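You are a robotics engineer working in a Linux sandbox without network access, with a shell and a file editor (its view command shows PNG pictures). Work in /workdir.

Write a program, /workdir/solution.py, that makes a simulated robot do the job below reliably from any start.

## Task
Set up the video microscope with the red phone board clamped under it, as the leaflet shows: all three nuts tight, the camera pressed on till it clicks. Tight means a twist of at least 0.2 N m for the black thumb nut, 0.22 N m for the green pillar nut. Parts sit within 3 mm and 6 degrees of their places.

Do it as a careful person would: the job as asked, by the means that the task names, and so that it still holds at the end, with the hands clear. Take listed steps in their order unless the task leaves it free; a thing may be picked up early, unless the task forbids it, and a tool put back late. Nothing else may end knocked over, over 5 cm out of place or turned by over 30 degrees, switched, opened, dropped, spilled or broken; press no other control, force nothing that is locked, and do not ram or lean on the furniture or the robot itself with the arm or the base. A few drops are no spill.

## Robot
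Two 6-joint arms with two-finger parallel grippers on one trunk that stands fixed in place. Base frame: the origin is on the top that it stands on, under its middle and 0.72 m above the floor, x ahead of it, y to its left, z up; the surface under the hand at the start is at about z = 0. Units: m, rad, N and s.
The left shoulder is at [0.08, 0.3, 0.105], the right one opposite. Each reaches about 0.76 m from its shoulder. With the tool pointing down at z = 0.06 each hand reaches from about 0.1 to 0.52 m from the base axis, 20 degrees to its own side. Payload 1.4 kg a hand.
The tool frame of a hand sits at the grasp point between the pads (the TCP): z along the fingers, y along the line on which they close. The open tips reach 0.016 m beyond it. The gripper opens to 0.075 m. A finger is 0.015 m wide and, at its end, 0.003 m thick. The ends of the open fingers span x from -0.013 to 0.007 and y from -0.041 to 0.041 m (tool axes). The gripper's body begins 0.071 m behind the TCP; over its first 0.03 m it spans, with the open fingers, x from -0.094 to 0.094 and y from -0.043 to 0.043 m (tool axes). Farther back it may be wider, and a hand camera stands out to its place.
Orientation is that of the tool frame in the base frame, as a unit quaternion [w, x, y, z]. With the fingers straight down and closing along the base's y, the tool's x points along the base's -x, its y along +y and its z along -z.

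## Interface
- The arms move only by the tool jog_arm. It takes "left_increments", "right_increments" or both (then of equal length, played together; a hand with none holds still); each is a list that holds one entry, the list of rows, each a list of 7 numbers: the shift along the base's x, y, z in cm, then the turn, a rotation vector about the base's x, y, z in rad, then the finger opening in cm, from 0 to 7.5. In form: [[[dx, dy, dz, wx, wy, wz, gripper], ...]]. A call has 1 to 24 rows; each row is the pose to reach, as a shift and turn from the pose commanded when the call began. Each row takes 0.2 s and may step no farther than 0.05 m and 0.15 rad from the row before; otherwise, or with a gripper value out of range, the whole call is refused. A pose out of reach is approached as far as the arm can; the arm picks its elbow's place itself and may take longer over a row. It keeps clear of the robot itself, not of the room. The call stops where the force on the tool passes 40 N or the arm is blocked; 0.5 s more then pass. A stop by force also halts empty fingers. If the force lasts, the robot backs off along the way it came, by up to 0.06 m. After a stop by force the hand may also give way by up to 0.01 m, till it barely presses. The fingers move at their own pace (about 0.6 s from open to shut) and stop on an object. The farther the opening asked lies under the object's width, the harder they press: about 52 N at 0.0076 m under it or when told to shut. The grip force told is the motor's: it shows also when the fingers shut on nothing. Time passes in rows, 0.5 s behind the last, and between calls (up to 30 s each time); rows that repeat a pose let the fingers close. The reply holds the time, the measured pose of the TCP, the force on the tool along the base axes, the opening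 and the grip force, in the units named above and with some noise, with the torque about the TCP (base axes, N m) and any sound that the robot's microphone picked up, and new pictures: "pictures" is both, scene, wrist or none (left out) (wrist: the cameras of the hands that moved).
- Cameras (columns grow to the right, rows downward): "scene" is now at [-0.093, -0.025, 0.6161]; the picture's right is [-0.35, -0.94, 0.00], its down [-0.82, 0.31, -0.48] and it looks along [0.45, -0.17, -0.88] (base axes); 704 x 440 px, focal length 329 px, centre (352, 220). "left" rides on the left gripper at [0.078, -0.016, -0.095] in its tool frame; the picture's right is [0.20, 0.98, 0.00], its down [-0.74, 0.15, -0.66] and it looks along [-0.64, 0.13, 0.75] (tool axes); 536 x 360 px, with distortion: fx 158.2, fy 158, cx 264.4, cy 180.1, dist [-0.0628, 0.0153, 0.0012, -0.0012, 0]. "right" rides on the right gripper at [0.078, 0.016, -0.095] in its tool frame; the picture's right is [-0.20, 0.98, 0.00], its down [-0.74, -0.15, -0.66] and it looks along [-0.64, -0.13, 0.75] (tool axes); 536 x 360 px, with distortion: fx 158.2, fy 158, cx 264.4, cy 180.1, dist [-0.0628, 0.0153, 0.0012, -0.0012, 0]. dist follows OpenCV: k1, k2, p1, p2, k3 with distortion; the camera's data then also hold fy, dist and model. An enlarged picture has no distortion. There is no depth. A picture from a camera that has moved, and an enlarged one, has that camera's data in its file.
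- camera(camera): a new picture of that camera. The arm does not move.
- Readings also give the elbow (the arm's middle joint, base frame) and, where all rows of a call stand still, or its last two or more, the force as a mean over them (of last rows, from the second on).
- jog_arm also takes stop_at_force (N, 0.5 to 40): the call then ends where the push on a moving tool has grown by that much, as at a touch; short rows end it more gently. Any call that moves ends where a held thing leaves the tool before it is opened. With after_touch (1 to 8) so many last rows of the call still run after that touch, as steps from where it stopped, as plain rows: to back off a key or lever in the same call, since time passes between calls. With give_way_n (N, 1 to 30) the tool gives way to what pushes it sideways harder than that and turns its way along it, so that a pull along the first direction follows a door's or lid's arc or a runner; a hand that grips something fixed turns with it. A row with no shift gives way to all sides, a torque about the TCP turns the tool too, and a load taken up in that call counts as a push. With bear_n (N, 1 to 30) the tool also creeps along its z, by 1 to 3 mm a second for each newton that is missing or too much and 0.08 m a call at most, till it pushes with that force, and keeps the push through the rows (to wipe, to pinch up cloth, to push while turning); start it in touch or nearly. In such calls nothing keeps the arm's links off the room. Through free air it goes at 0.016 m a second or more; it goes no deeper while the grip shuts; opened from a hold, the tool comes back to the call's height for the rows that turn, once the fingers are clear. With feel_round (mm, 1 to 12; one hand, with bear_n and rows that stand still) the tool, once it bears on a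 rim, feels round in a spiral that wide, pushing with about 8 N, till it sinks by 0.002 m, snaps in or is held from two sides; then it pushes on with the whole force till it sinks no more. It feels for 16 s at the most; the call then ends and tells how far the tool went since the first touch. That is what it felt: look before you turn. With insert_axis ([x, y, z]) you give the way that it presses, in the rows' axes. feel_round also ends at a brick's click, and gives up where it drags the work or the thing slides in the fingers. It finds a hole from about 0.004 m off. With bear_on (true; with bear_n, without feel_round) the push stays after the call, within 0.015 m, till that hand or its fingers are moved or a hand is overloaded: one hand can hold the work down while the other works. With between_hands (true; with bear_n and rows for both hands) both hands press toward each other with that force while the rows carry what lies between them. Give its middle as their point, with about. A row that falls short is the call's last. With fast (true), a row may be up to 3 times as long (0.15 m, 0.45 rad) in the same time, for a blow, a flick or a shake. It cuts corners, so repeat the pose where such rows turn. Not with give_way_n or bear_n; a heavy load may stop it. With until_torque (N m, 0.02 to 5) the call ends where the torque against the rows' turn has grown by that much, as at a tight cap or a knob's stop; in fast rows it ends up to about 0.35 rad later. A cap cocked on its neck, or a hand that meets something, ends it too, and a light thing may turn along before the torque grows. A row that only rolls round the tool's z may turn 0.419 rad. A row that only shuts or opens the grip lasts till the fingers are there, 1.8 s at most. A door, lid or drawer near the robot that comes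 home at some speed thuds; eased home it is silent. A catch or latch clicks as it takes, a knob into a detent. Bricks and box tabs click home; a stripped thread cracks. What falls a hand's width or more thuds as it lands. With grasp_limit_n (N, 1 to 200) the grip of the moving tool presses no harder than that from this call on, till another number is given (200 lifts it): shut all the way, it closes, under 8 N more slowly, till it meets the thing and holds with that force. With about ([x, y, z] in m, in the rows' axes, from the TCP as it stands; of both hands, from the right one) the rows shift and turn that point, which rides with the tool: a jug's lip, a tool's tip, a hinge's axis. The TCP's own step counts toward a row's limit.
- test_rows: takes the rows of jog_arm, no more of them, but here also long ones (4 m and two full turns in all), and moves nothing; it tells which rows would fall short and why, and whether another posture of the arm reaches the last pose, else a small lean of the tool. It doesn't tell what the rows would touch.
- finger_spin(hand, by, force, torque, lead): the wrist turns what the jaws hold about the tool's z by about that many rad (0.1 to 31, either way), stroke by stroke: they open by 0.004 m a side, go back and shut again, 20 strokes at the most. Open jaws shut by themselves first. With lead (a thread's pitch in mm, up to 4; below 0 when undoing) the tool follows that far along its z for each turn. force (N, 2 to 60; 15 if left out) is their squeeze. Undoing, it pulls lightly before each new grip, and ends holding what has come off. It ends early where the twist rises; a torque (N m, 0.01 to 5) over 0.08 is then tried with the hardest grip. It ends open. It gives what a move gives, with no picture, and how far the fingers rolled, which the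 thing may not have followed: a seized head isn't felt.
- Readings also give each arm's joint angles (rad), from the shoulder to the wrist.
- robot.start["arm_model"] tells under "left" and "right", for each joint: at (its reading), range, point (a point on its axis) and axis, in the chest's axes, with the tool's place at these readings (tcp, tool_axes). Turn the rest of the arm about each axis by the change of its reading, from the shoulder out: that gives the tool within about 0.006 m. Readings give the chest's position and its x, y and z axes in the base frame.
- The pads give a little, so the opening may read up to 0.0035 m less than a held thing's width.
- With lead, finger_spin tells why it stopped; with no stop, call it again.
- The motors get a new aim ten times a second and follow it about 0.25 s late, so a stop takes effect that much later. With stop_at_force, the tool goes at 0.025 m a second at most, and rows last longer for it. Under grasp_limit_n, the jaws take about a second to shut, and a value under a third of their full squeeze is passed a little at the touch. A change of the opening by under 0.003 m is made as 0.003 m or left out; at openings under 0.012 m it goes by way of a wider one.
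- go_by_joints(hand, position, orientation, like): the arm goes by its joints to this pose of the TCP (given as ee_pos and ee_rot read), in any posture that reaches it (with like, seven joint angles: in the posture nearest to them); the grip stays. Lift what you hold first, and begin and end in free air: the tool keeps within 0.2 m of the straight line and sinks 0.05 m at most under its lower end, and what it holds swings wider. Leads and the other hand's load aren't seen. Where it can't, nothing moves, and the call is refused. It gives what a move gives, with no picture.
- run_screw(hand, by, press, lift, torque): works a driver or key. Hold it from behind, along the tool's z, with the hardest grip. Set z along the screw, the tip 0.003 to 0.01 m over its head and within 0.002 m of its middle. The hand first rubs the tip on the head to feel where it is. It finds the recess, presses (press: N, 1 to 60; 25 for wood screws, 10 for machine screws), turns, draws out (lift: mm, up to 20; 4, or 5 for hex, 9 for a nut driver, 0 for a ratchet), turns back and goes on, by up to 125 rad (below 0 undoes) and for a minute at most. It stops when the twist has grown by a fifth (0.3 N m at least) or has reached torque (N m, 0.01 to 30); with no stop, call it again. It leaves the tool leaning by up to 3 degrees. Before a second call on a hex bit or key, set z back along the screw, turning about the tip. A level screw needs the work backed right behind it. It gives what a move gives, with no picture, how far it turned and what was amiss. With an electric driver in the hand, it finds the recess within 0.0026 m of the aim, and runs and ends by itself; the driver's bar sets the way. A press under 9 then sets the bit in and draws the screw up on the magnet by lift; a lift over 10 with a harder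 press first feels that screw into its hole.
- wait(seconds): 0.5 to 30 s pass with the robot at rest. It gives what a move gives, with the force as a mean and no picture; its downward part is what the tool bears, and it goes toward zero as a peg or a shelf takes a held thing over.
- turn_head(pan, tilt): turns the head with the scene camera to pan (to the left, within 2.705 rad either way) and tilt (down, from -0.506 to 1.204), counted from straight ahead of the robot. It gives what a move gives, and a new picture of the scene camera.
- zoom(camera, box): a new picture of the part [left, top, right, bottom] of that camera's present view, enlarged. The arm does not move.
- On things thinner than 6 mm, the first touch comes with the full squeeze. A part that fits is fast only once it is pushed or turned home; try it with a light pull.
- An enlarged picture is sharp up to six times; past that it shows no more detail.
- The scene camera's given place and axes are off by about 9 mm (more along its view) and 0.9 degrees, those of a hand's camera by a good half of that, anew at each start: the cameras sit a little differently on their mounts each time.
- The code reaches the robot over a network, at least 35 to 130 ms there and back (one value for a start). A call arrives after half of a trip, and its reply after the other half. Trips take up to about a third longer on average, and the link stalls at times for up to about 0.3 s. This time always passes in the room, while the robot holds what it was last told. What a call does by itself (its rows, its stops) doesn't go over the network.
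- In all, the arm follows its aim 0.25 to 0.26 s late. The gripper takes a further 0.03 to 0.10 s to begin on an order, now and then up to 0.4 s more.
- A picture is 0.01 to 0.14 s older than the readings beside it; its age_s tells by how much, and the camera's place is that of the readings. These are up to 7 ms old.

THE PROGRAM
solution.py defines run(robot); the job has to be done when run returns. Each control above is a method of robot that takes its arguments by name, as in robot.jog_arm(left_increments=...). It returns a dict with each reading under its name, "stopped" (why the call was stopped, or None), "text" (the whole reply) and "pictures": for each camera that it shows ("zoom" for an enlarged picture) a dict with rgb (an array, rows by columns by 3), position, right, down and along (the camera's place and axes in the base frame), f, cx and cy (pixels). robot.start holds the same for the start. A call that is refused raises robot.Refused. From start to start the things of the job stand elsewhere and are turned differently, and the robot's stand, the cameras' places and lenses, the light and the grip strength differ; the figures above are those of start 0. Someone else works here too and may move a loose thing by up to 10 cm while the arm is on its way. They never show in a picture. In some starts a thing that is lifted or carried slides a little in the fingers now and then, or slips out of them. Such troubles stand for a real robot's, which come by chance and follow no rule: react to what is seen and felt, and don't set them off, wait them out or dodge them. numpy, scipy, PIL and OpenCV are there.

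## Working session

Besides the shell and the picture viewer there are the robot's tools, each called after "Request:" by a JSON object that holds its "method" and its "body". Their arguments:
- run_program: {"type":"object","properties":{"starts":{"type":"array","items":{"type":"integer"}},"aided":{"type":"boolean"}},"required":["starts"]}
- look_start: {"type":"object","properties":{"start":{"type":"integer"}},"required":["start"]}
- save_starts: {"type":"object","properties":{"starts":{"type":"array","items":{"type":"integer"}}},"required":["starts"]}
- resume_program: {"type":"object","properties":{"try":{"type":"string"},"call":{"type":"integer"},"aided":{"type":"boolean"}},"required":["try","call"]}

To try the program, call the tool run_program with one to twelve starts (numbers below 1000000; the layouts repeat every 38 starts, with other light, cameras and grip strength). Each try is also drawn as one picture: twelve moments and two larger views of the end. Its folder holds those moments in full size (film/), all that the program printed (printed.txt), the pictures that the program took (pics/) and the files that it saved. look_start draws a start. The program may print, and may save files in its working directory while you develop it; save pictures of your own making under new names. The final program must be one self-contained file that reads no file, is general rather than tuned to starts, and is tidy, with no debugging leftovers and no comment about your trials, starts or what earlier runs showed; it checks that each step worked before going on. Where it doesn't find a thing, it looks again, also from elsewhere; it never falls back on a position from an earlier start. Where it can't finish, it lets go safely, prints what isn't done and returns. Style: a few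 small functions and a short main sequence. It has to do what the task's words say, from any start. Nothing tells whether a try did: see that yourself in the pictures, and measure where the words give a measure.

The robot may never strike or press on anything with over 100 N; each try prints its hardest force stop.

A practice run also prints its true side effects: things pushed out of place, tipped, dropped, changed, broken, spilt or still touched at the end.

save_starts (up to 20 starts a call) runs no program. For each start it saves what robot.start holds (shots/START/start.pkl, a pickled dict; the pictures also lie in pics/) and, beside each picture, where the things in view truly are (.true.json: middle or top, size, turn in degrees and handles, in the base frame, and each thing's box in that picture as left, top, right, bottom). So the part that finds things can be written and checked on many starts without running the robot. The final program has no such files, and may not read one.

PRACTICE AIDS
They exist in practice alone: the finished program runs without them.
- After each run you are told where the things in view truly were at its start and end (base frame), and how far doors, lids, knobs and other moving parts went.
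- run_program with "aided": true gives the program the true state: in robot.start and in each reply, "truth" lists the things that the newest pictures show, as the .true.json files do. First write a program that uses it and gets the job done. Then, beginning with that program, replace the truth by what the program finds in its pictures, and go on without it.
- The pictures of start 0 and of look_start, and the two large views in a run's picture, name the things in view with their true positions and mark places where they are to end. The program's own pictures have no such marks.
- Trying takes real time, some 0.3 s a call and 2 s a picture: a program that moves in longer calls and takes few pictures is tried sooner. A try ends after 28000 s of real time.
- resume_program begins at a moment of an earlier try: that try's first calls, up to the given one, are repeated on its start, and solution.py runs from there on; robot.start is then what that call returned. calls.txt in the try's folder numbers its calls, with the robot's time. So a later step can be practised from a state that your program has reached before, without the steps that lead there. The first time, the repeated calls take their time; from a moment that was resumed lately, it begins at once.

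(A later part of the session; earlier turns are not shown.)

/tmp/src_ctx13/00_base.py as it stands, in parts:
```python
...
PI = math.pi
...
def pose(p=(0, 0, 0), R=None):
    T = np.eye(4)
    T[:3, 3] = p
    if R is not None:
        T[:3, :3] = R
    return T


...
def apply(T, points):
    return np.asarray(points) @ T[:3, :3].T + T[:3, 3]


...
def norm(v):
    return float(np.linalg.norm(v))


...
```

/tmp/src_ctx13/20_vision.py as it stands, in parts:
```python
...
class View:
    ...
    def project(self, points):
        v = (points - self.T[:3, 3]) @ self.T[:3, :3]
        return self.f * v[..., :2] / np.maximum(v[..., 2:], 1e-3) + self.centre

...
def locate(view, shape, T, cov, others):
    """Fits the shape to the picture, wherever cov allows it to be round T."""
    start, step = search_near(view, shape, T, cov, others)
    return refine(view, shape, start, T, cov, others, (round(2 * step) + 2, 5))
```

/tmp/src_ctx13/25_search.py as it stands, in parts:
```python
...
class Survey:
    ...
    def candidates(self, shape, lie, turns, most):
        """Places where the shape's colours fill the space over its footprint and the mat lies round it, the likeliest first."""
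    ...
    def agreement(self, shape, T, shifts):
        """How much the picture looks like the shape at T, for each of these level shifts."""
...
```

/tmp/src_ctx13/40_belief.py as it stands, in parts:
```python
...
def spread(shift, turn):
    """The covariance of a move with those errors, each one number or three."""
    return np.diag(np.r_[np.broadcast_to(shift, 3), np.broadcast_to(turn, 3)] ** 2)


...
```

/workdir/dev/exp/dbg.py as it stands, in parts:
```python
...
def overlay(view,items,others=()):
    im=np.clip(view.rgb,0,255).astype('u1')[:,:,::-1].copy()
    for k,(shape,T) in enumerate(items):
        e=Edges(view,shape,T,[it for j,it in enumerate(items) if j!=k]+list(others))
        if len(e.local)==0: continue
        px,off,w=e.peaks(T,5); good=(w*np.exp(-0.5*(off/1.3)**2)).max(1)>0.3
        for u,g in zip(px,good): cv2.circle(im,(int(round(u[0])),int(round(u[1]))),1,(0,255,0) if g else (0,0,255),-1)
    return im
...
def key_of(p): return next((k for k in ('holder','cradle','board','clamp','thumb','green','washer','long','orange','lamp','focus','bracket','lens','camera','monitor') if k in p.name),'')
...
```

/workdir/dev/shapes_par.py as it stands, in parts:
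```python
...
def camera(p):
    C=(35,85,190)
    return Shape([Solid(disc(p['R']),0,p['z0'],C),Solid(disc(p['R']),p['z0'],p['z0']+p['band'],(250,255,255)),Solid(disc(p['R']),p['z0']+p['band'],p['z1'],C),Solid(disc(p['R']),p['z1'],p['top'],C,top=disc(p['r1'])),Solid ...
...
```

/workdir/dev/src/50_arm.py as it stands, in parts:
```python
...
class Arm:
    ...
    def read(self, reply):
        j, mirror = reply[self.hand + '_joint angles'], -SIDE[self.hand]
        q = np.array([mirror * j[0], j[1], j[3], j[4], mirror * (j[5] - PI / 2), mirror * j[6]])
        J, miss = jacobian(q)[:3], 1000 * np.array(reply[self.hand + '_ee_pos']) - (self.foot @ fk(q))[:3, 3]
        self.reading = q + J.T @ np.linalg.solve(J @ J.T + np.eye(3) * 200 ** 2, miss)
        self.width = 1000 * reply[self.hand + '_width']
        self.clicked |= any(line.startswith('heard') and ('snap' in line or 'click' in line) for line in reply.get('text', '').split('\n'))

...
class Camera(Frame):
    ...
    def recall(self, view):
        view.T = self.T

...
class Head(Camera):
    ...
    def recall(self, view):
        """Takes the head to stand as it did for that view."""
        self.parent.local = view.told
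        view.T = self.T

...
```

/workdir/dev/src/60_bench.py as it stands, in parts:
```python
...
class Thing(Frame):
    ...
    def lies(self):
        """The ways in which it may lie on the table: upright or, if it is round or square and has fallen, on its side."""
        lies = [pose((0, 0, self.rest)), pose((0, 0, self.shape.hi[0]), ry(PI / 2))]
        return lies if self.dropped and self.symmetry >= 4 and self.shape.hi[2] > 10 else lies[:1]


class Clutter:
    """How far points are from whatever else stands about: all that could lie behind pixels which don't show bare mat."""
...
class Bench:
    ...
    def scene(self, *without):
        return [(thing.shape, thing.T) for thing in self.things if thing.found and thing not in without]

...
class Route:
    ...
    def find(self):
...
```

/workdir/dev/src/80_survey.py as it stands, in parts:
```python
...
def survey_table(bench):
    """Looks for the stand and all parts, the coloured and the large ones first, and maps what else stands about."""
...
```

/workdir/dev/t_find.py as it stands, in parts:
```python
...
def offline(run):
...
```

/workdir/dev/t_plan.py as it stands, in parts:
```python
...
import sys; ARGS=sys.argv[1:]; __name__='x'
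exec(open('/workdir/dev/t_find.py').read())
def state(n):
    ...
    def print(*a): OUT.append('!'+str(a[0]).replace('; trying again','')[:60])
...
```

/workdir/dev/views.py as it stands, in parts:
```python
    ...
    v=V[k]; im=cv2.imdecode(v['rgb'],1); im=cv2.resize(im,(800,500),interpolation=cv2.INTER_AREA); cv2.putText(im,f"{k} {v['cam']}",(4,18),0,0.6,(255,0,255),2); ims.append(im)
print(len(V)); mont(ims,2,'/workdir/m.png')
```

```bash
cd /workdir; for r in 036 040 041 042 043 044 045; do for d in runs/${r}_start*; do [ -f $d/dbg.txt ] && echo "$d: $(grep -m3 MOVED $d/dbg.txt | cut -c1-90 | tr '\n' '|')"; done; done 2>/dev/null | cut -c1-300; cat dev/exp/dbg.py
```

```text
runs/036_start0: [1 2s] MOVED gold board clamp [407. 166.   4.] [0.0, 0.008]|[1 2s] MOVED black thumb nut [110. 125.   8.] [0.0, 0.015]|[210 309s] MOVED gold board clamp [419. 107.   4.] [0.0, 0.008]|
runs/036_start10: [1 2s] MOVED gold board clamp [525. 274.   4.] [0.0, 0.008]|[1 2s] MOVED black thumb nut [ 66. 108.   8.] [0.0, 0.015]|[110 162s] MOVED gold board clamp [254. 230.   4.] [0.0, 0.008]|
runs/036_start3: [1 2s] MOVED gold board clamp [167.  38.   4.] [0.0, 0.008]|[1 2s] MOVED black thumb nut [593. -90.   8.] [0.0, 0.015]|[280 360s] MOVED gold board clamp [354. 125.   4.] [0.0, 0.008]|
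runs/036_start5: [1 2s] MOVED gold board clamp [268. 160.   4.] [0.0, 0.008]|[1 2s] MOVED black thumb nut [  3. -78.   8.] [0.0, 0.015]|[5 12s] MOVED red thumb nut [290. 245.   8.] [0.0, 0.015]|
runs/036_start6: [1 2s] MOVED gold board clamp [667.  79.   4.] [0.0, 0.008]|[1 2s] MOVED black thumb nut [585. 113.   8.] [0.0, 0.015]|[464 729s] MOVED long black spacer [360. -85.  44.] [0.016, 0.071]|
runs/036_start8: [1 2s] MOVED gold board clamp [208. 109.   4.] [0.0, 0.008]|[1 2s] MOVED black thumb nut [384. 230.   8.] [0.0, 0.015]|[129 238s] MOVED gold board clamp [253.  62.   4.] [0.0, 0.008]|
runs/040_start12: [1 2s] MOVED gold board clamp [556. 224.   4.] [0.0, 0.008]|[1 2s] MOVED black thumb nut [119. 108.   8.] [0.0, 0.015]|[485 1038s] MOVED long black spacer [360.  15.  44.] [0.016, 0.071]|
runs/040_start15: [1 2s] MOVED gold board clamp [122.  35.   4.] [0.0, 0.008]|[1 2s] MOVED black thumb nut [402. 215.   8.] [0.0, 0.015]|[238 414s] MOVED red thumb nut [390. 510.   8.] [0.0, 0.015]|
runs/040_start16: [1 2s] MOVED gold board clamp [174. 455.   4.] [0.0, 0.008]|[1 2s] MOVED black thumb nut [361. 384.   8.] [0.0, 0.015]|[391 810s] MOVED long black spacer [360. 115.  44.] [0.016, 0.071]|
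runs/040_start2: [1 2s] MOVED gold board clamp [239. 147.   4.] [0.0, 0.008]|[1 2s] MOVED black thumb nut [524. -39.   8.] [0.0, 0.015]|[101 176s] MOVED red phone board [353.  84.   9.] [0.003, 0.016]|
runs/040_start3: [1 2s] MOVED gold board clamp [167.  38.   4.] [0.0, 0.008]|[1 2s] MOVED black thumb nut [593. -90.   8.] [0.0, 0.015]|[116 200s] MOVED gold board clamp [224.  63.   4.] [0.0, 0.008]|
runs/040_start4: [1 2s] MOVED gold board clamp [430. -34.   4.] [0.0, 0.008]|[1 2s] MOVED black thumb nut [401. 246.   8.] [0.0, 0.015]|[162 270s] MOVED gold board clamp [277. -69.  26.] [0.022, 0.03]|
runs/040_start6: [1 2s] MOVED gold board clamp [667.  79.   4.] [0.0, 0.008]|[1 2s] MOVED black thumb nut [585. 113.   8.] [0.0, 0.015]|[188 333s] MOVED white collar [330. 405.   5.] [0.0, 0.009]|
runs/040_start9: [1 2s] MOVED gold board clamp [210.  62.   4.] [0.0, 0.008]|[1 2s] MOVED black thumb nut [ 52. 103.   8.] [0.0, 0.015]|[57 98s] MOVED teal board cradle [460. -80.   4.] [0.0, 0.007]|
runs/041_start0: [1 2s] MOVED gold board clamp [407. 166.   4.] [0.0, 0.008]|[1 2s] MOVED black thumb nut [110. 125.   8.] [0.0, 0.015]|[560 1104s] MOVED long black spacer [360. -85.  44.] [0.016, 0.071]|
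runs/041_start1: [1 2s] MOVED gold board clamp [334. -21.   4.] [0.0, 0.008]|[1 2s] MOVED black thumb nut [ 231. -180.    8.] [0.0, 0.015]|[413 748s] MOVED black zoom lens [ 319. -732.   22.] [-0.006, 0.05]|
runs/041_start10: [1 2s] MOVED gold board clamp [525. 274.   4.] [0.0, 0.008]|[1 2s] MOVED black thumb nut [ 66. 108.   8.] [0.0, 0.015]|[225 371s] MOVED gold board clamp [ 277. -151.   26.] [0.022, 0.03]|
runs/041_start15: [1 2s] MOVED gold board clamp [122.  35.   4.] [0.0, 0.008]|[1 2s] MOVED black thumb nut [402. 215.   8.] [0.0, 0.015]|[226 361s] MOVED red thumb nut [390. 510.   8.] [0.0, 0.015]|
runs/041_start5: [1 2s] MOVED gold board clamp [268. 160.   4.] [0.0, 0.008]|[1 2s] MOVED black thumb nut [  3. -78.   8.] [0.0, 0.015]|[5 12s] MOVED red thumb nut [290. 245.   8.] [0.0, 0.015]|
runs/041_start7: [1 2s] MOVED gold board clamp [199. -27.   4.] [0.0, 0.008]|[1 2s] MOVED black thumb nut [384. 190.   8.] [0.0, 0.015]|[533 1040s] MOVED long black spacer [ 360. -185.   44.] [0.016, 0.071]|
runs/041_start8: [1 2s] MOVED gold board clamp [208. 109.   4.] [0.0, 0.008]|[1 2s] MOVED black thumb nut [384. 230.   8.] [0.0, 0.015]|[542 1082s] MOVED long black spacer [360. -85.  44.] [0.016, 0.071]|
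runs/041_start9: [1 2s] MOVED gold board clamp [210.  62.   4.] [0.0, 0.008]|[1 2s] MOVED black thumb nut [ 52. 103.   8.] [0.0, 0.015]|[240 398s] MOVED black thumb nut [132.  90.   8.] [0.0, 0.015]|
runs/042_start11: [1 2s] MOVED gold board clamp [148.  21.   4.] [0.0, 0.008]|[1 2s] MOVED black thumb nut [431. 177.   8.] [0.0, 0.015]|[96 180s] MOVED teal board cradle [277.  15.  20.] [0.016, 0.023]|
runs/042_start14: [1 2s] MOVED gold board clamp [144. 160.   4.] [0.0, 0.008]|[1 2s] MOVED black thumb nut [424.   9.   8.] [0.0, 0.015]|
runs/042_start5: [1 2s] MOVED gold board clamp [268. 160.   4.] [0.0, 0.008]|[1 2s] MOVED black thumb nut [  3. -78.   8.] [0.0, 0.015]|[5 12s] MOVED red thumb nut [290. 245.   8.] [0.0, 0.015]|
runs/042_start8: [1 2s] MOVED gold board clamp [208. 109.   4.] [0.0, 0.008]|[1 2s] MOVED black thumb nut [384. 230.   8.] [0.0, 0.015]|
runs/043_start1: [1 2s] MOVED gold board clamp [334. -21.   4.] [0.0, 0.008]|[1 2s] MOVED black thumb nut [ 231. -180.    8.] [0.0, 0.015]|[57 116s] MOVED teal board cradle [ 462. -466.    4.] [0.0, 0.007]|
runs/043_start11: [1 2s] MOVED gold board clamp [148.  21.   4.] [0.0, 0.008]|[1 2s] MOVED black thumb nut [431. 177.   8.] [0.0, 0.015]|
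runs/043_start14: [1 2s] MOVED gold board clamp [144. 160.   4.] [0.0, 0.008]|[1 2s] MOVED black thumb nut [424.   9.   8.] [0.0, 0.015]|[36 68s] MOVED grey focus arm [170. -88.  20.] [0.0, 0.04]|
runs/043_start16: [1 2s] MOVED gold board clamp [174. 455.   4.] [0.0, 0.008]|[1 2s] MOVED black thumb nut [361. 384.   8.] [0.0, 0.015]|
runs/043_start5: [1 2s] MOVED gold board clamp [268. 160.   4.] [0.0, 0.008]|[1 2s] MOVED black thumb nut [  3. -78.   8.] [0.0, 0.015]|[5 12s] MOVED red thumb nut [290. 245.   8.] [0.0, 0.015]|
runs/043_start8: [1 2s] MOVED gold board clamp [208. 109.   4.] [0.0, 0.008]|[1 2s] MOVED black thumb nut [384. 230.   8.] [0.0, 0.015]|
runs/044_start0: [1 2s] MOVED gold board clamp [407. 166.   4.] [0.0, 0.008]|[1 2s] MOVED black thumb nut [110. 125.   8.] [0.0, 0.015]|
runs/045_start1: [1 2s] MOVED gold board clamp [334. -21.   4.] [0.0, 0.008]|[1 2s] MOVED black thumb nut [ 231. -180.    8.] [0.0, 0.015]|[463 966s] MOVED teal board cradle [ 268. -374.   22.] [0.017, 0.027]|
runs/045_start11: [1 2s] MOVED gold board clamp [148.  21.   4.] [0.0, 0.008]|[1 2s] MOVED black thumb nut [431. 177.   8.] [0.0, 0.015]|[256 445s] MOVED black thumb nut [405. 169.   8.] [0.0, 0.015]|
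runs/045_start13: [1 2s] MOVED gold board clamp [486. 150.   4.] [0.0, 0.008]|[1 2s] MOVED black thumb nut [199. 252.   8.] [0.0, 0.015]|[168 303s] MOVED gold board clamp [277. -20.  26.] [0.022, 0.03]|
runs/045_start14: [1 2s] MOVED gold board clamp [144. 160.   4.] [0.0, 0.008]|[1 2s] MOVED black thumb nut [424.   9.   8.] [0.0, 0.015]|[308 605s] MOVED small white monitor [461. 125.  43.] [0.004, 0.083]|
runs/045_start17: [1 2s] MOVED gold board clamp [108. 118.   4.] [0.0, 0.008]|[1 2s] MOVED black thumb nut [455. -16.   8.] [0.0, 0.015]|[324 588s] MOVED white collar [330. 405.   5.] [0.0, 0.009]|
runs/045_start18: [1 2s] MOVED gold board clamp [517. 136.   4.] [0.0, 0.008]|[1 2s] MOVED black thumb nut [492.  -3.   8.] [0.0, 0.015]|[59 104s] MOVED teal board cradle [152. 146.   4.] [0.0, 0.007]|
runs/045_start19: [1 2s] MOVED gold board clamp [435. 244.   4.] [0.0, 0.008]|[1 2s] MOVED black thumb nut [558. 300.   8.] [0.0, 0.015]|[460 908s] MOVED gold board clamp [284.  45.  26.] [0.022, 0.03]|
runs/045_start5: [1 2s] MOVED gold board clamp [268. 160.   4.] [0.0, 0.008]|[1 2s] MOVED black thumb nut [  3. -78.   8.] [0.0, 0.015]|[5 12s] MOVED red thumb nut [290. 245.   8.] [0.0, 0.015]|
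# ---- development instrumentation
import re, pickle, time, base64, zlib, traceback, sys
np.set_printoptions(precision=2,suppress=True,linewidth=200)
class D: fits=[]; calls=0; log=open('dbg.txt','w'); n=0; pics=True; truth={}; t=0; bench=None; last=None
def L(*a): D.log.write(f'[{D.calls} {D.t:.0f}s] '+' '.join(map(str,a))+'\n'); D.log.flush()
class Spy:
    def __init__(s,r): s.__dict__['r']=r
    def __getattr__(s,k):
        f=getattr(s.r,k)
        if not callable(f) or k=='Refused': return f
        def g(**kw):
            o=f(**kw); D.calls+=1; D.t=o.get('time',D.t)
            if k!='zoom': D.last=o
            if D.t>globals().get('LIMIT',3000): raise RuntimeError('time limit')
            for t in o.get('truth',[]):
                c=1000*np.array(t['centre']); old=D.truth.setdefault(t['name'],[])
                if old and min(norm(c-u) for u in old)>12 and not any(a.held and key_of(a.held)==TRUTH.get(t['name'],[0])[0] for a in (D.bench.arms if D.bench else [])): L('MOVED',t['name'],c.round(),t['foot_top_z'])
                if not old or min(norm(c-u) for u in old)>12: old.append(c)
            if k!='zoom':
                odd=[l for l in o['text'].split('\n') if l.strip() and not re.match(r'(left|right)_(ee_pos|ee_rot|ft_force|torque|width|grasp_force|joint angles|elbow|mean force)|chest|head|time|stops so far|truth|taken|(left|right) joints allow',l)]
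                if odd: L('TEXT',k,odd)
            return o
        return g
def overlay(view,items,others=()):
    im=np.clip(view.rgb,0,255).astype('u1')[:,:,::-1].copy()
    for k,(shape,T) in enumerate(items):
        e=Edges(view,shape,T,[it for j,it in enumerate(items) if j!=k]+list(others))
        if len(e.local)==0: continue
        px,off,w=e.peaks(T,5); good=(w*np.exp(-0.5*(off/1.3)**2)).max(1)>0.3
        for u,g in zip(px,good): cv2.circle(im,(int(round(u[0])),int(round(u[1]))),1,(0,255,0) if g else (0,0,255),-1)
    return im
def fmt(g): return '('+' '.join(f'{v:.1f}' for v in g[:3])+' | '+' '.join(f'{math.degrees(v):.1f}' for v in g[3:])+')'
_locate=locate
def locate(view,shape,T,cov,others):
    f=_locate(view,shape,T,cov,others); D.fits.append((f,T,cov,others)); del D.fits[:-2]; return f
_see=Bench.see
_learn=Bench.learn
def learn(self,camera,thing,fit): D.used=fit; return _learn(self,camera,thing,fit)
Bench.learn=learn
def see(self,view,camera,thing,*a,**k):
    D.fits=[]; D.used=None
    ok=_see(self,view,camera,thing,*a,**k); far=len(D.fits)>1 and D.used is D.fits[1][0]; f,T,cov,others=D.fits[far]; D.n+=1
    if far: L(f'FAR #{D.n}',camera.name[0],thing.name,f'{D.fits[0][0].score:.2f}/{D.fits[0][0].count} -> {f.score:.2f}/{f.count}',fmt(gap(T,f.T)))
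    L(f'see#{D.n} {camera.name[0]} {thing.name}: {"ok" if ok else "NO"} sc {f.score:.2f} n {f.count} moved',fmt(gap(T,f.T)),'sd',fmt(np.sqrt(np.diag(cov))),f'px/mm {view.scale(thing.middle):.1f}')
    if ok and camera.name and thing.name!='fingers' and view.rgb.shape[1]<1000:
        nm=lambda sh: next((k for k,v in SHAPES.items() if v is sh),None) or ('fingers',sh.solids[0].corners[:,1].min()*2-6,1.5)
        with open('obs.pkl','ab') as fo: pickle.dump(dict(n=D.n,name=thing.name,shape=nm(thing.shape),cam=camera.name,jpg=cv2.imencode('.jpg',np.clip(view.rgb,0,255).astype('u1'),[1,95])[1],f=view.f,centre=view.centre,C=view.T,T=f.T,cov=cov,others=[(nm(sh),U) for sh,U in others]),fo)
    if D.pics:
        im=overlay(view,[(thing.shape,f.T)],others); cv2.putText(im,f'{D.n} {thing.name} {f.score:.2f}',(4,16),0,0.55,(255,0,255),2); cv2.imwrite(f's{D.n:04d}.jpg',im,[1,85])
    return ok
Bench.see=see
_find=Survey.find
def find(self,*a,**k):
    m,f=_find(self,*a,**k); L(f'  find merit {m:.2f}',f.T[:3,3].round() if f else None); return m,f
Survey.find=find
TRUTH={'teal board cradle':('cradle',90,(0,0)),'red phone board':('board',90,(0,0)),'gold board clamp':('clamp',-90,(0,-0.5)),'black thumb nut':('thumb',0,(0,0)),'green pillar nut':('green',0,(0,0)),
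'thick silver washer':('washer',0,(0,0)),'long black spacer':('long',0,(0,0)),'short orange spacer':('orange',0,(0,0)),'white ring lamp':('lamp',90,(-48.5,0)),'grey focus arm':('focus',90,(-47,0)),
'black monitor bracket':('bracket',90,(0,-64)),'black zoom lens':('lens',0,(0,0)),'blue microscope camera':('camera',0,(0,0)),'small white monitor':('monitor',90,(0,0))}
def truth_pose(t):
    n,dy,m=TRUTH[t['name']]; R=rz(math.radians(t['yaw']+dy)); p=1000*np.array(t['centre'],float); p[2]=1000*t['foot_top_z'][0]
    return n,pose(p-R@[m[0],m[1],0],R)
def key_of(p): return next((k for k in ('holder','cradle','board','clamp','thumb','green','washer','long','orange','lamp','focus','bracket','lens','camera','monitor') if k in p.name),'')
def compare(bench,things):
    tr=[truth_pose(t) for t in bench.robot.camera(camera='scene').get('truth',[]) if t['name'] in TRUTH]
    for p in things:
        c=[T for n,T in tr if n==key_of(p)]
        if c:
            T=min(c,key=lambda T:norm(T[:3,3]-p.T[:3,3])); e=gap(T,p.T); s=2*PI/p.symmetry; e[5]=(yaw_of(p.T)-yaw_of(T)+s/2)%s-s/2; e[3:5]=0
            L('TRUTH',p.name,'at',T[:3,3].round(),'err',fmt(e))
SHAPES={k:v for k,v in globals().items() if isinstance(v,Shape)}
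def save(name,state):
    import io
    class P(pickle.Pickler):
        def persistent_id(s,o):
            if isinstance(o,Spy): return 'robot'
            if isinstance(o,Shape): return next((k for k,v in SHAPES.items() if v is o),'STAND')
            if isinstance(o,dict) and hasattr(o.get('rgb'),'shape'): return ('lens',{k:(v if k!='rgb' else v.shape) for k,v in o.items()})
            if isinstance(o,Survey): return ('none',)
            if isinstance(o,Clutter): return ('clutter',o.height.astype('u1'))
            if type(o).__module__==Bench.__module__ and False: return None
            if isinstance(o,type) and o.__module__==Bench.__module__: return ('class',o.__name__)
    f=io.BytesIO(); P(f,2).dump(state); open(f'ck_{name}_{D.calls}.z','wb').write(zlib.compress(f.getvalue())); L('CHECKPOINT',name,D.calls)
def restore(robot,blob):
    import io
    cache={}
    class U(pickle.Unpickler):
        def persistent_load(s,i):
            if i=='robot': return robot
            if isinstance(i,str): return SHAPES[i]
            if i[0]=='none': return None
            if i[0]=='class': return globals()[i[1]]
            if i[0]=='lens': return dict(i[1],rgb=np.zeros(i[1]['rgb'],'u1'))
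            c=Clutter.__new__(Clutter); c.set_heights(i[1].astype(int)); return c
    bench,stand,parts=U(io.BytesIO(zlib.decompress(base64.b64decode(blob)))).load()
    class B:
        belief=Belief(); things=[]
        def add(s,t): s.things.append(t); return t
    b=B(); b.stand=b.add(Thing(b.belief,'stand',STAND)); bench.stand=stand
    for t in bench.things: t.__dict__.setdefault('seated',False); t.__dict__.setdefault('dropped',False)
    bench.arms[1].other,bench.arms[0].other=bench.arms
    add_kit(b); bench.plan=None
    for a in bench.arms: a.foot=pose((60,300*SIDE[a.hand],0))
    for p,n in zip(parts,b.things[1:]):
        host=p.seat.host; p.pinches=n.pinches; p.failed=[]; p.seat=replace(n.seat,host=host)
        for k,v in n.__dict__.items(): p.__dict__.setdefault(k,v)
    bench.surveys=[]; keep=bench.clutter; Clutter.__init__=lambda s,_: s.set_heights(keep.height)
    return bench,stand,parts
def errs(bench):
    for a in bench.arms: L(a.hand,'joint err mrad',(a.errors[:6]*1000).round(),'sd',(1000*np.sqrt(np.diag(bench.belief.P)[a.slot][:6])).round(),'cam',a.camera.local[:3,3])
    L('head',fmt(gap(np.eye(4),bench.head.local)))

_read=Arm.read
def read(s,r):
    _read(s,r); s.force=np.array(r.get(s.hand+'_mean force',r[s.hand+'_ft_force'])); s.torque=np.array(r[s.hand+'_torque']); s.squeeze=r[s.hand+'_grasp_force']
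Arm.read=read
_settle=Arm.settle
def settle(self,T,*a,**k):
    n=D.calls; r=_settle(self,T,*a,**k); L('  settle',self.hand[0],D.calls-n,'calls, miss',fmt(gap(T,self.T)),'F',self.force,'sag',(1000*self.sag).round() if self.sag.any() else ''); return r
Arm.settle=settle
_grip=Arm.grip
def grip(self,*a,**k):
    _grip(self,*a,**k); L('  grip',a,f'width {self.width:.1f} squeeze {self.squeeze}')
Arm.grip=grip
def plan_str(part,pl): return f"{pl.arm.hand} pinch {part.pinches.index(pl.pinch)} tilt {math.degrees(math.asin(-pl.grasp[2,0])):.0f}{'s%.0f'%math.degrees(pl.skew) if pl.skew else ''} drop {pl.drop:.0f} sweep {math.degrees(pl.sweep):.0f} cost {pl.cost:.1f}"
def snap(bench,name,pts,cam=None):
    v=(cam or bench.head).zoom(pts,15); cv2.imwrite(name+'.jpg',np.clip(v.rgb,0,255).astype('u1')[:,:,::-1])
_Survey=Survey.__init__; VIEWS=[]
def _init(s,camera,view,bodies):
    _Survey(s,camera,view,bodies); b=D.bench
    if b is None or not hasattr(b.robot,'camera'): return
    VIEWS.append(dict(cam=camera.name,rgb=cv2.imencode('.jpg',np.clip(view.rgb,0,255).astype('u1')[:,:,::-1],[1,97])[1],f=view.f,centre=view.centre,T=view.told,q=[a.q for a in b.arms],truth=b.robot.camera(camera=camera.name).get('truth',[])))
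    pickle.dump(VIEWS,open('views.pkl','wb'))
Survey.__init__=_init
L('WALL',time.strftime('%H:%M:%S'))
```

```bash
cd /workdir; cat dev/t_find.py; cat dev/sum.py; cat dev/plans.sh; ls dev; ls runs | tail -30
```

```text
# offline survey on saved views: t_find.py runs/X ...
exec(open('/workdir/dev/lib.py').read())
os.chdir('/tmp'); exec(open('/workdir/dev/exp/dbg.py').read()); os.chdir('/workdir'); D.pics=False
import resource
class Rob: pass
def offline(run):
    o=pickle.load(open(run+'/views.pkl','rb')); truth=sum((v['truth'] for v in o),[]); o=[v for v in o if v.get('cam','scene')=='scene'][:2]
    r=Rob(); r.start=pickle.load(open('/workdir/shots/0/start.pkl','rb')); b=Bench(r); add_kit(b); parts=b.parts; views=iter(o)
    for a,q in zip(b.arms,o[0]['q']): a.reading=a.aim=q
    def mosaic(pan,pts,*a):
        v=next(views); T=v['T']
        V=View(dict(rgb=cv2.imdecode(v['rgb'],1)[:,:,::-1].copy(),f=v['f'],cx=v['centre'][0]+.5,cy=v['centre'][1]+.5,position=T[:3,3]/1000,right=T[:3,0],down=T[:3,1],along=T[:3,2])); b.head.recall(V); return V
    b.head.mosaic=mosaic
    return b,parts,[truth_pose(t) for t in truth if t['name'] in TRUTH]
def surveys_of(b): return [Survey(b.head,b.head.mosaic(0,0),b.robot_bodies()) for _ in range(2)]
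if __name__=='__main__':
  _sight=sight
  for run in sys.argv[1:]:
    b,parts,truth=offline(run); out=[]; t0=time.time(); M={}
    def sight(bench,thing,survey):
        r=_sight(bench,thing,survey); M.setdefault(thing,[]).append(r); return r
    survey_table(b); S=b.surveys
    for p in [b.stand]+parts:
        c=[T for n,T in truth if n==key_of(p)]; flag=''; m=max(M[p],key=lambda r:r[0])
        if not p.found: flag='!MISSED'+(f'({min(norm(T[:3,3]-m[1].T[:3,3]) for T in c):.0f},sc{m[1].score:.2f})' if c and m[1] else '')
        elif c:
            T=min(c,key=lambda T:norm(T[:3,3]-p.T[:3,3])); s=2*PI/p.symmetry; e=norm(T[:3,3]-p.T[:3,3]); y=math.degrees((yaw_of(p.T)-yaw_of(T)+s/2)%s-s/2)
            if e>28 or (abs(y)>5 and p.symmetry<9): flag=f'!BAD({e:.0f},{y:.0f})'
        elif p is not b.stand: flag='?'
        if flag or m[0]<0.52 or os.environ.get('ALL'): out.append(f'{(key_of(p) or "stand")[:4]} {100*m[0]:.0f}'+flag)
    print(run[5:],f'{time.time()-t0:.0f}s',', '.join(out),flush=True)
    ims=[]
    for s in S:
        b.head.recall(s.view); im=overlay(s.view,b.scene()); im[s.robot]//=2; ims.append(cv2.resize(im,None,fx=.45,fy=.45,interpolation=cv2.INTER_AREA))
    cv2.imwrite(f'/tmp/survey_{run.split("start")[-1]}.png',np.hstack(ims)); del S,b
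"""sum.py [RUNNUMBER] [starts...] : compact summary of a batch"""
import sys,glob,re,os
n=sys.argv[1] if len(sys.argv)>1 else sorted(glob.glob('/workdir/runs/*_start*'))[-1].split('/')[-1][:3]
for d in sorted(glob.glob(f'/workdir/runs/{int(n):03d}_start*'),key=lambda d:int(d.split('start')[-1])):
    if sys.argv[2:] and d.split('start')[-1] not in sys.argv[2:]: continue
    if not os.path.exists(d+'/dbg.txt'): print(d,'no log'); continue
    out=[]; taps=0; t0=0
    short=lambda s:next((k for k in ('cradle','board','clamp','thumb','green','washer','long','orange','lamp','focus','bracket','lens','camera','monitor') if k in s),s)[:5]
    for l in open(d+'/dbg.txt'):
        m=re.match(r'\[(\d+) (\d+)s\] +(.*)',l)
        if not m:
            if out and out[-1].startswith('FAILED'): out[-1]='FAILED '+l.strip()[:150] if l.strip() else out[-1]
            continue
        c,t,s=int(m[1]),int(m[2]),m[3]
        if s.startswith('====='):
            g=re.match(r'===== (.*) (left|right) pinch (\d+) tilt (\S+) drop (\d+) sweep (\d+) cost ([\d.]+) (\S*)',s)
            out.append(f"\n  {short(g[1])}@{c} {g[2][0]}{g[3]}t{g[4]}"+(f'd{g[5]}' if g[5]!='0' else '')+(' '+g[8][:4] if g[8] not in('','from') else '')); taps=0; t0=t
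        elif s.startswith('WIGGLE'): taps+=1
        elif s.startswith(('TAMP','ROCK')): out.append(s[:4].lower())
        elif s.startswith('SLIDE') and float(s.split()[-1])>8: out.append('fell'+s.split()[-1])
        elif s.startswith('RESULT'):
            g=re.match(r'RESULT .* (True|False) \((\S+) (\S+) (\S+) \| (\S+) (\S+) (\S+)\)(.*)',s); ok=g[1]=='True'
            big=max(abs(float(g[k])) for k in (2,3,4))>1.2
            out.append(('ok' if ok else 'BAD')+(f' taps{taps}' if taps>1 else '')+(f' ({g[2]} {g[3]} {g[4]})' if big or not ok else '')+(g[8] if not ok else ''))
        elif s.startswith('TROUBLE'): out.append(f'!{c} '+s[8:].replace('; trying again','').replace("'",'')[:130])
        elif s.startswith('FAR'): out.append('far'+s.split()[1]+s.split()[2]+s[s.index('('):s.index('|')]+')')
        elif s.startswith('MOVED') and t0 and ('board' not in s or 'phone' in s): out.append('moved:'+short(s))
        elif s.startswith('TEXT') and 'heard' in s and 'snap' not in s: out.append(f'heard{c}:'+re.search(r'heard:? *([^\']*)',s)[1][:20])
        elif s.startswith(('MISSING','STAND','SEARCH','FOUND','DONE','SKIP')) and s!='MISSING []': out.append(s[:70]+(f' {t}s' if s[0]=='D' else ''))
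        elif s.startswith('FAILED'): out.append('FAILED')
    strip=lambda o:re.sub(r'^!\d+','',o)
    out=[o for k,o in enumerate(out) if o.startswith(('\n','ok','BAD')) or strip(o) not in map(strip,out[max(k-(12 if o.startswith('moved') else 2),0):k])]
    text=' '.join(out)
    text=re.sub(r'\n  (\w+)@\d+ (\S+) ok(?= *(\n|$))',r' |\1 \2',text)
    print(d.split('/')[-1],text)
#!/bin/bash
# plans.sh N... : dry runs, two at a time
cd /workdir; export OMP_NUM_THREADS=1
printf '%s\n' "$@" | xargs -P2 -I{} sh -c 'python3 dev/t_plan.py {} 2>&1 | tail -4 > /tmp/plan_{}.txt'
for n in "$@"; do cat /tmp/plan_$n.txt; done
build.py
cache
ck.py
ed.py
exp
go.py
kin0.py
lib.py
log.sh
mock.py
mont.py
plans.sh
shapes_par.py
src
stand_fit.pkl
stands.json
sum.py
t_cal.py
t_cal2.py
t_cal3.py
t_find.py
t_fing.py
t_fing2.py
t_kin.py
t_lie.py
t_obs.py
t_parts.py
t_plan.py
t_refit.py
t_seat.py
t_stand.py
t_stands.py
t_why.py
truth.py
util.py
views.py
041_start1
041_start10
041_start15
041_start5
041_start7
041_start8
041_start9
042_start11
042_start14
042_start5
042_start8
043_start1
043_start11
043_start14
043_start16
043_start5
043_start8
044_start0
045_start1
045_start11
045_start13
045_start14
045_start17
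045_start18
045_start19
045_start5
046_start1
046_start11
046_start19
047_start19
```

```bash
cd /workdir; export OMP_NUM_THREADS=1; rm -f dev/cache/*.z; cat dev/lib.py | head -30; cat dev/src/10_solid.py | sed -n 1,128p | grep -n "class \|def \|metal\|decal" ; (python3 dev/t_find.py runs/045_start14 & python3 dev/t_find.py runs/045_start1; wait)
```

```text
import glob, pickle, json, sys, os
sys.path.insert(0,'/workdir/dev')
for _f in sorted(glob.glob('/workdir/dev/src/*.py')): exec(compile(open(_f).read(),_f,'exec'))
from mont import mont
from util import load
np.set_printoptions(precision=2,suppress=True,linewidth=170)
def overlay(view,items,others=(),up=1,gamma=1):
    im=np.clip(255*(np.clip(view.rgb,0,255)/255)**gamma,0,255).astype('u1')[:,:,::-1].copy()
    if up!=1: im=cv2.resize(im,None,fx=up,fy=up,interpolation=cv2.INTER_CUBIC)
    for k,(shape,T) in enumerate(items):
        e=Edges(view,shape,T,[it for j,it in enumerate(items) if j!=k]+list(others))
        if len(e.local)==0: continue
        px,off,w=e.peaks(T,5); good=(w*np.exp(-0.5*(off/1.3)**2)).max(1)>0.3
        for u,g in zip(px,good):
            u=(u+0.5)*up-0.5
            cv2.circle(im,(int(round(u[0])),int(round(u[1]))),0 if up==1 else 1,(0,255,0) if g else (0,0,255),-1)
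    return im
def shift_search(view,shape,T,others=(),rng=40):
    e=Edges(view,shape,T,others,most=150); px,_=e.jacobian(T)
    g=np.arange(-rng,rng+1,2.0); S=np.stack(np.meshgrid(g,g),-1).reshape(-1,2)
    r=e.response(px[:,None]+S[None],2.0,1.5); sc=(r*r/(1+r*r)).mean(0); return S[sc.argmax()],sc.max()
def bundle(make,par,obs,free,its=4,par_sig=2.0,reach=5,verbose=True):
    """obs: list of [views, T, prior, cov, others]; fits poses and parameters"""
    par=dict(par); par0=dict(par)
    for it in range(its):
        sh=make(par); D=[]
        for k in free:
            q=dict(par); q[k]+=1e-4; s2=make(q); D.append((s2.points-sh.points)/1e-4 if s2.points.shape==sh.points.shape else sh.points*0)
        D=np.array(D); n=len(free); H=np.eye(n)/par_sig**2; g=np.array([(par0[k]-par[k]) for k in free])/par_sig**2; sc=[]
        for o in obs:
3:def rect(x0, x1, y0, y1, radius=0.0):
13:def square(side, radius=0.0, x=0.0):
17:def disc(radius, x=0.0, y=0.0):
23:class Solid:
26:    def __init__(self, outline, z0, z1, colour, top=None, holes=(), fillet=0.0, at=None, edges=True, metal=False):
28:        self.colour, self.fillet, self.metal, self.rims = np.array(colour, float), fillet, metal, []
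29:        self.decal = self.at[:3, 2] * (z1 - z0 < 0.3)
37:    def block(self, lower, upper, z0, z1, sign, through=True):
52:    def hit(self, origin, rays):
54:        def span(planes):
70:class Shape:
73:    def __init__(self, solids, spacing=1.2):
81:        rims = [(*rim, *(np.array([trait] * len(rim[0])) for trait in (s.fillet, s.metal, s.decal))) for s in solids for rim in s.rims]
83:            a, b, n1, n2, fillet, metal, decal = (np.concatenate(column) for column in zip(*rims))
90:            self.fillet, self.metal, self.decal, self.length = fillet[edge], metal[edge], decal[edge], (length / count)[edge]
93:    def distance(self, points):
98:class Zone:
101:    def __init__(self, a, b, radius):
104:    def distance(self, points):
111:def cast(scene, origin, rays):
045_start14 43s lamp 52, focu 43, moni 23!MISSED(453,sc0.47)
045_start1 44s lens 32!MISSED(8,sc0.92), came 46
```

View /tmp/survey_14.png

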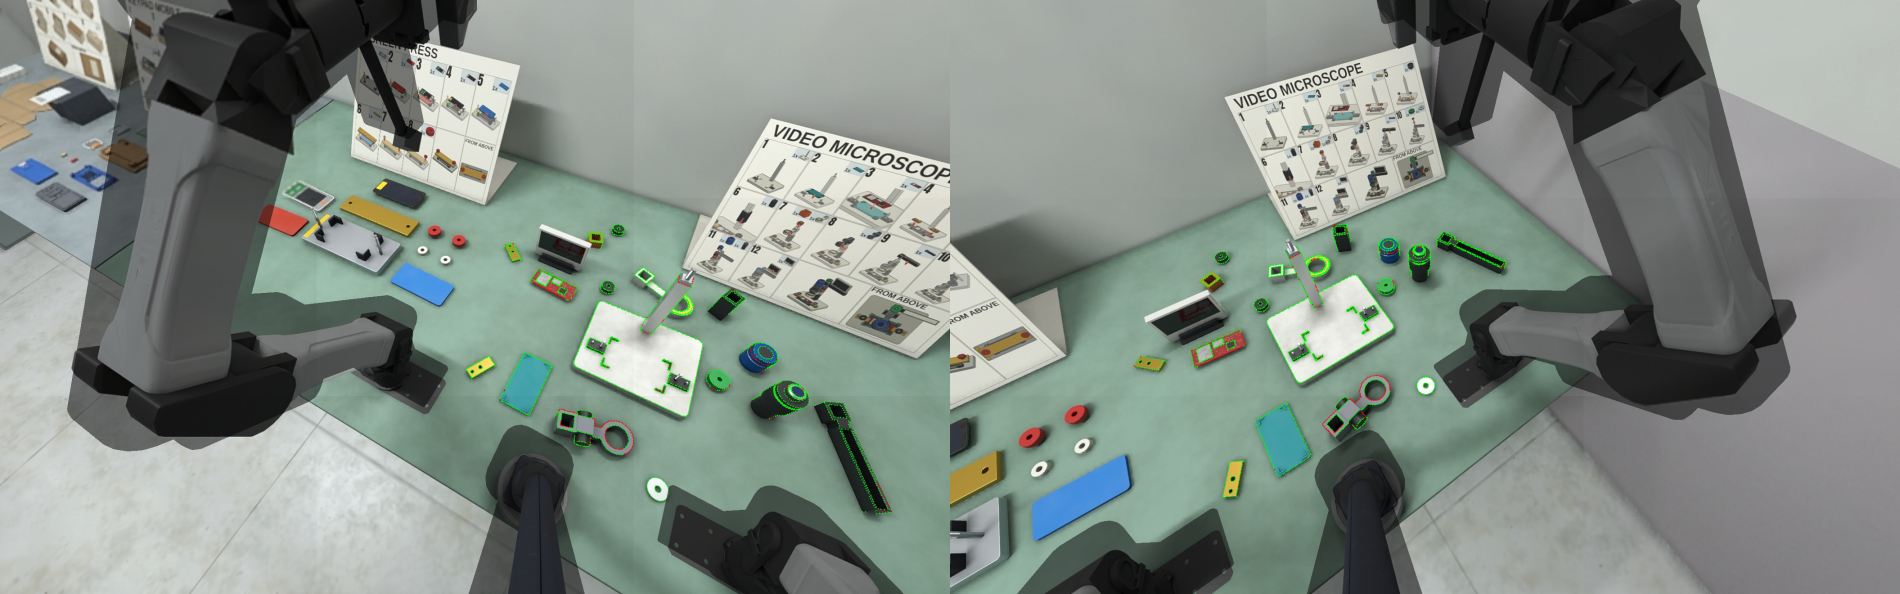

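View /tmp/survey_1.png

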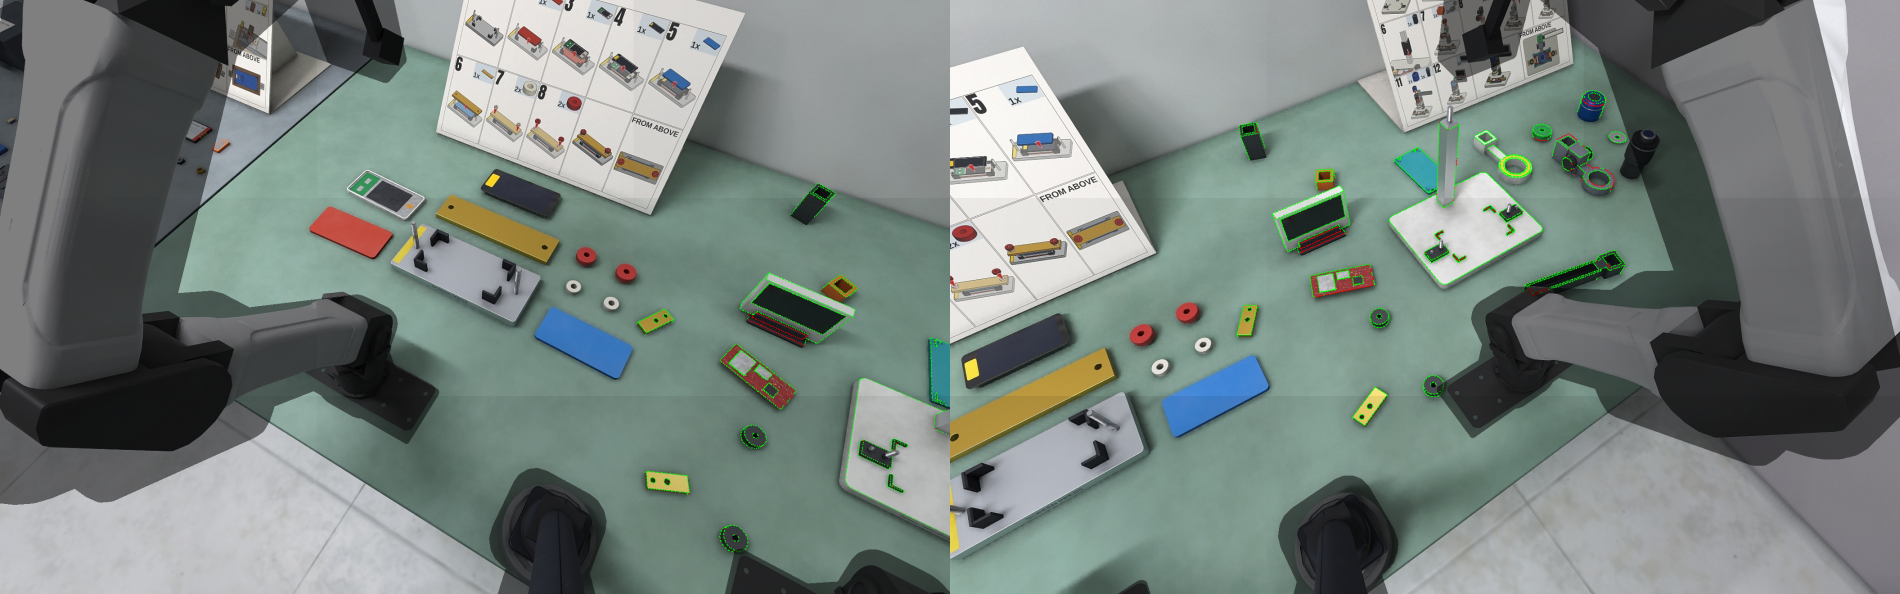

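```bash
cd /workdir; export OMP_NUM_THREADS=1; cat > dev/t_miss.py <<'EOF'
# t_miss.py run key : why is a part missed?
exec(open('/workdir/dev/t_find.py').read().split("if __name__")[0])
run,key=sys.argv[1:3]
b,parts,truth=offline(run); p=next(p for p in parts if key_of(p)==key)
things=b.things; b.things=[t for t in things if t is not p]; 
order=sorted(things, key=lambda t: (t is not b.stand, np.ptp(t.shape.solids[0].colour) < 60, -t.shape.radius))
b.things=order[:order.index(p)]; Clutter.__init__=lambda s,x:None
survey_table(b)
T=[T for n,T in truth if n==key][0]; ims=[]
for s in b.surveys:
    s.camera.recall(s.view)
    turns=np.arange(0, 2 * PI / p.symmetry - 0.01, min(11 / p.shape.radius, 0.26))
    c=s.candidates(p.shape,p.lies()[0],turns,12); print('cands',[round(norm((x-apply(T,p.shape.middle))[:2])) for x in c])
    r=np.linspace(-1,1,15)*21; sh=np.array([(x,y,0) for x in r for y in r]); a=s.agreement(p.shape,T,sh); U=pose(sh[a.argmax()])@T
    f=locate(s.view,p.shape,U,spread((2.5,2.5,2),(0.012,0.012,0.07)),b.scene()+s.bodies)
    print('agree',a.max().round(2),sh[a.argmax()],'score',round(f.score,2),f.count,'agree',s.agreement(p.shape,f.T,np.zeros((1,3))), 'find',s.find(p,p.lies()[0],b.scene()+s.bodies)[0])
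    px=s.view.project(apply(U,p.shape.middle)).astype(int); x0,y0=np.clip(px-110,0,s.view.size-220)
    im=overlay(s.view,[(p.shape,f.T)]); raw=s.view.rgb[:,:,::-1].copy(); m=raw.copy(); m[s.mat]=(0,160,0); m[s.explained]//=2
    ims.append(np.hstack([cv2.resize(i[y0:y0+220,x0:x0+220],None,fx=2,fy=2,interpolation=cv2.INTER_CUBIC) for i in (raw,im,m)]))
cv2.imwrite('/workdir/m.png',np.vstack(ims))
EOF
python3 dev/t_miss.py runs/045_start14 monitor
```

```text
cands [530, 530, 530, 568, 253, 530, 534, 278, 456, 442, 273, 550]
agree 0.62 [-3.  0.  0.] score 0.96 306 agree [0.64] find 0.22623013280198087
cands [566, 569, 567, 568, 253, 633, 700, 597, 607, 278, 396, 813]
agree 0.64 [0. 0. 0.] score 0.93 283 agree [0.68] find 0.20114873553325968
```

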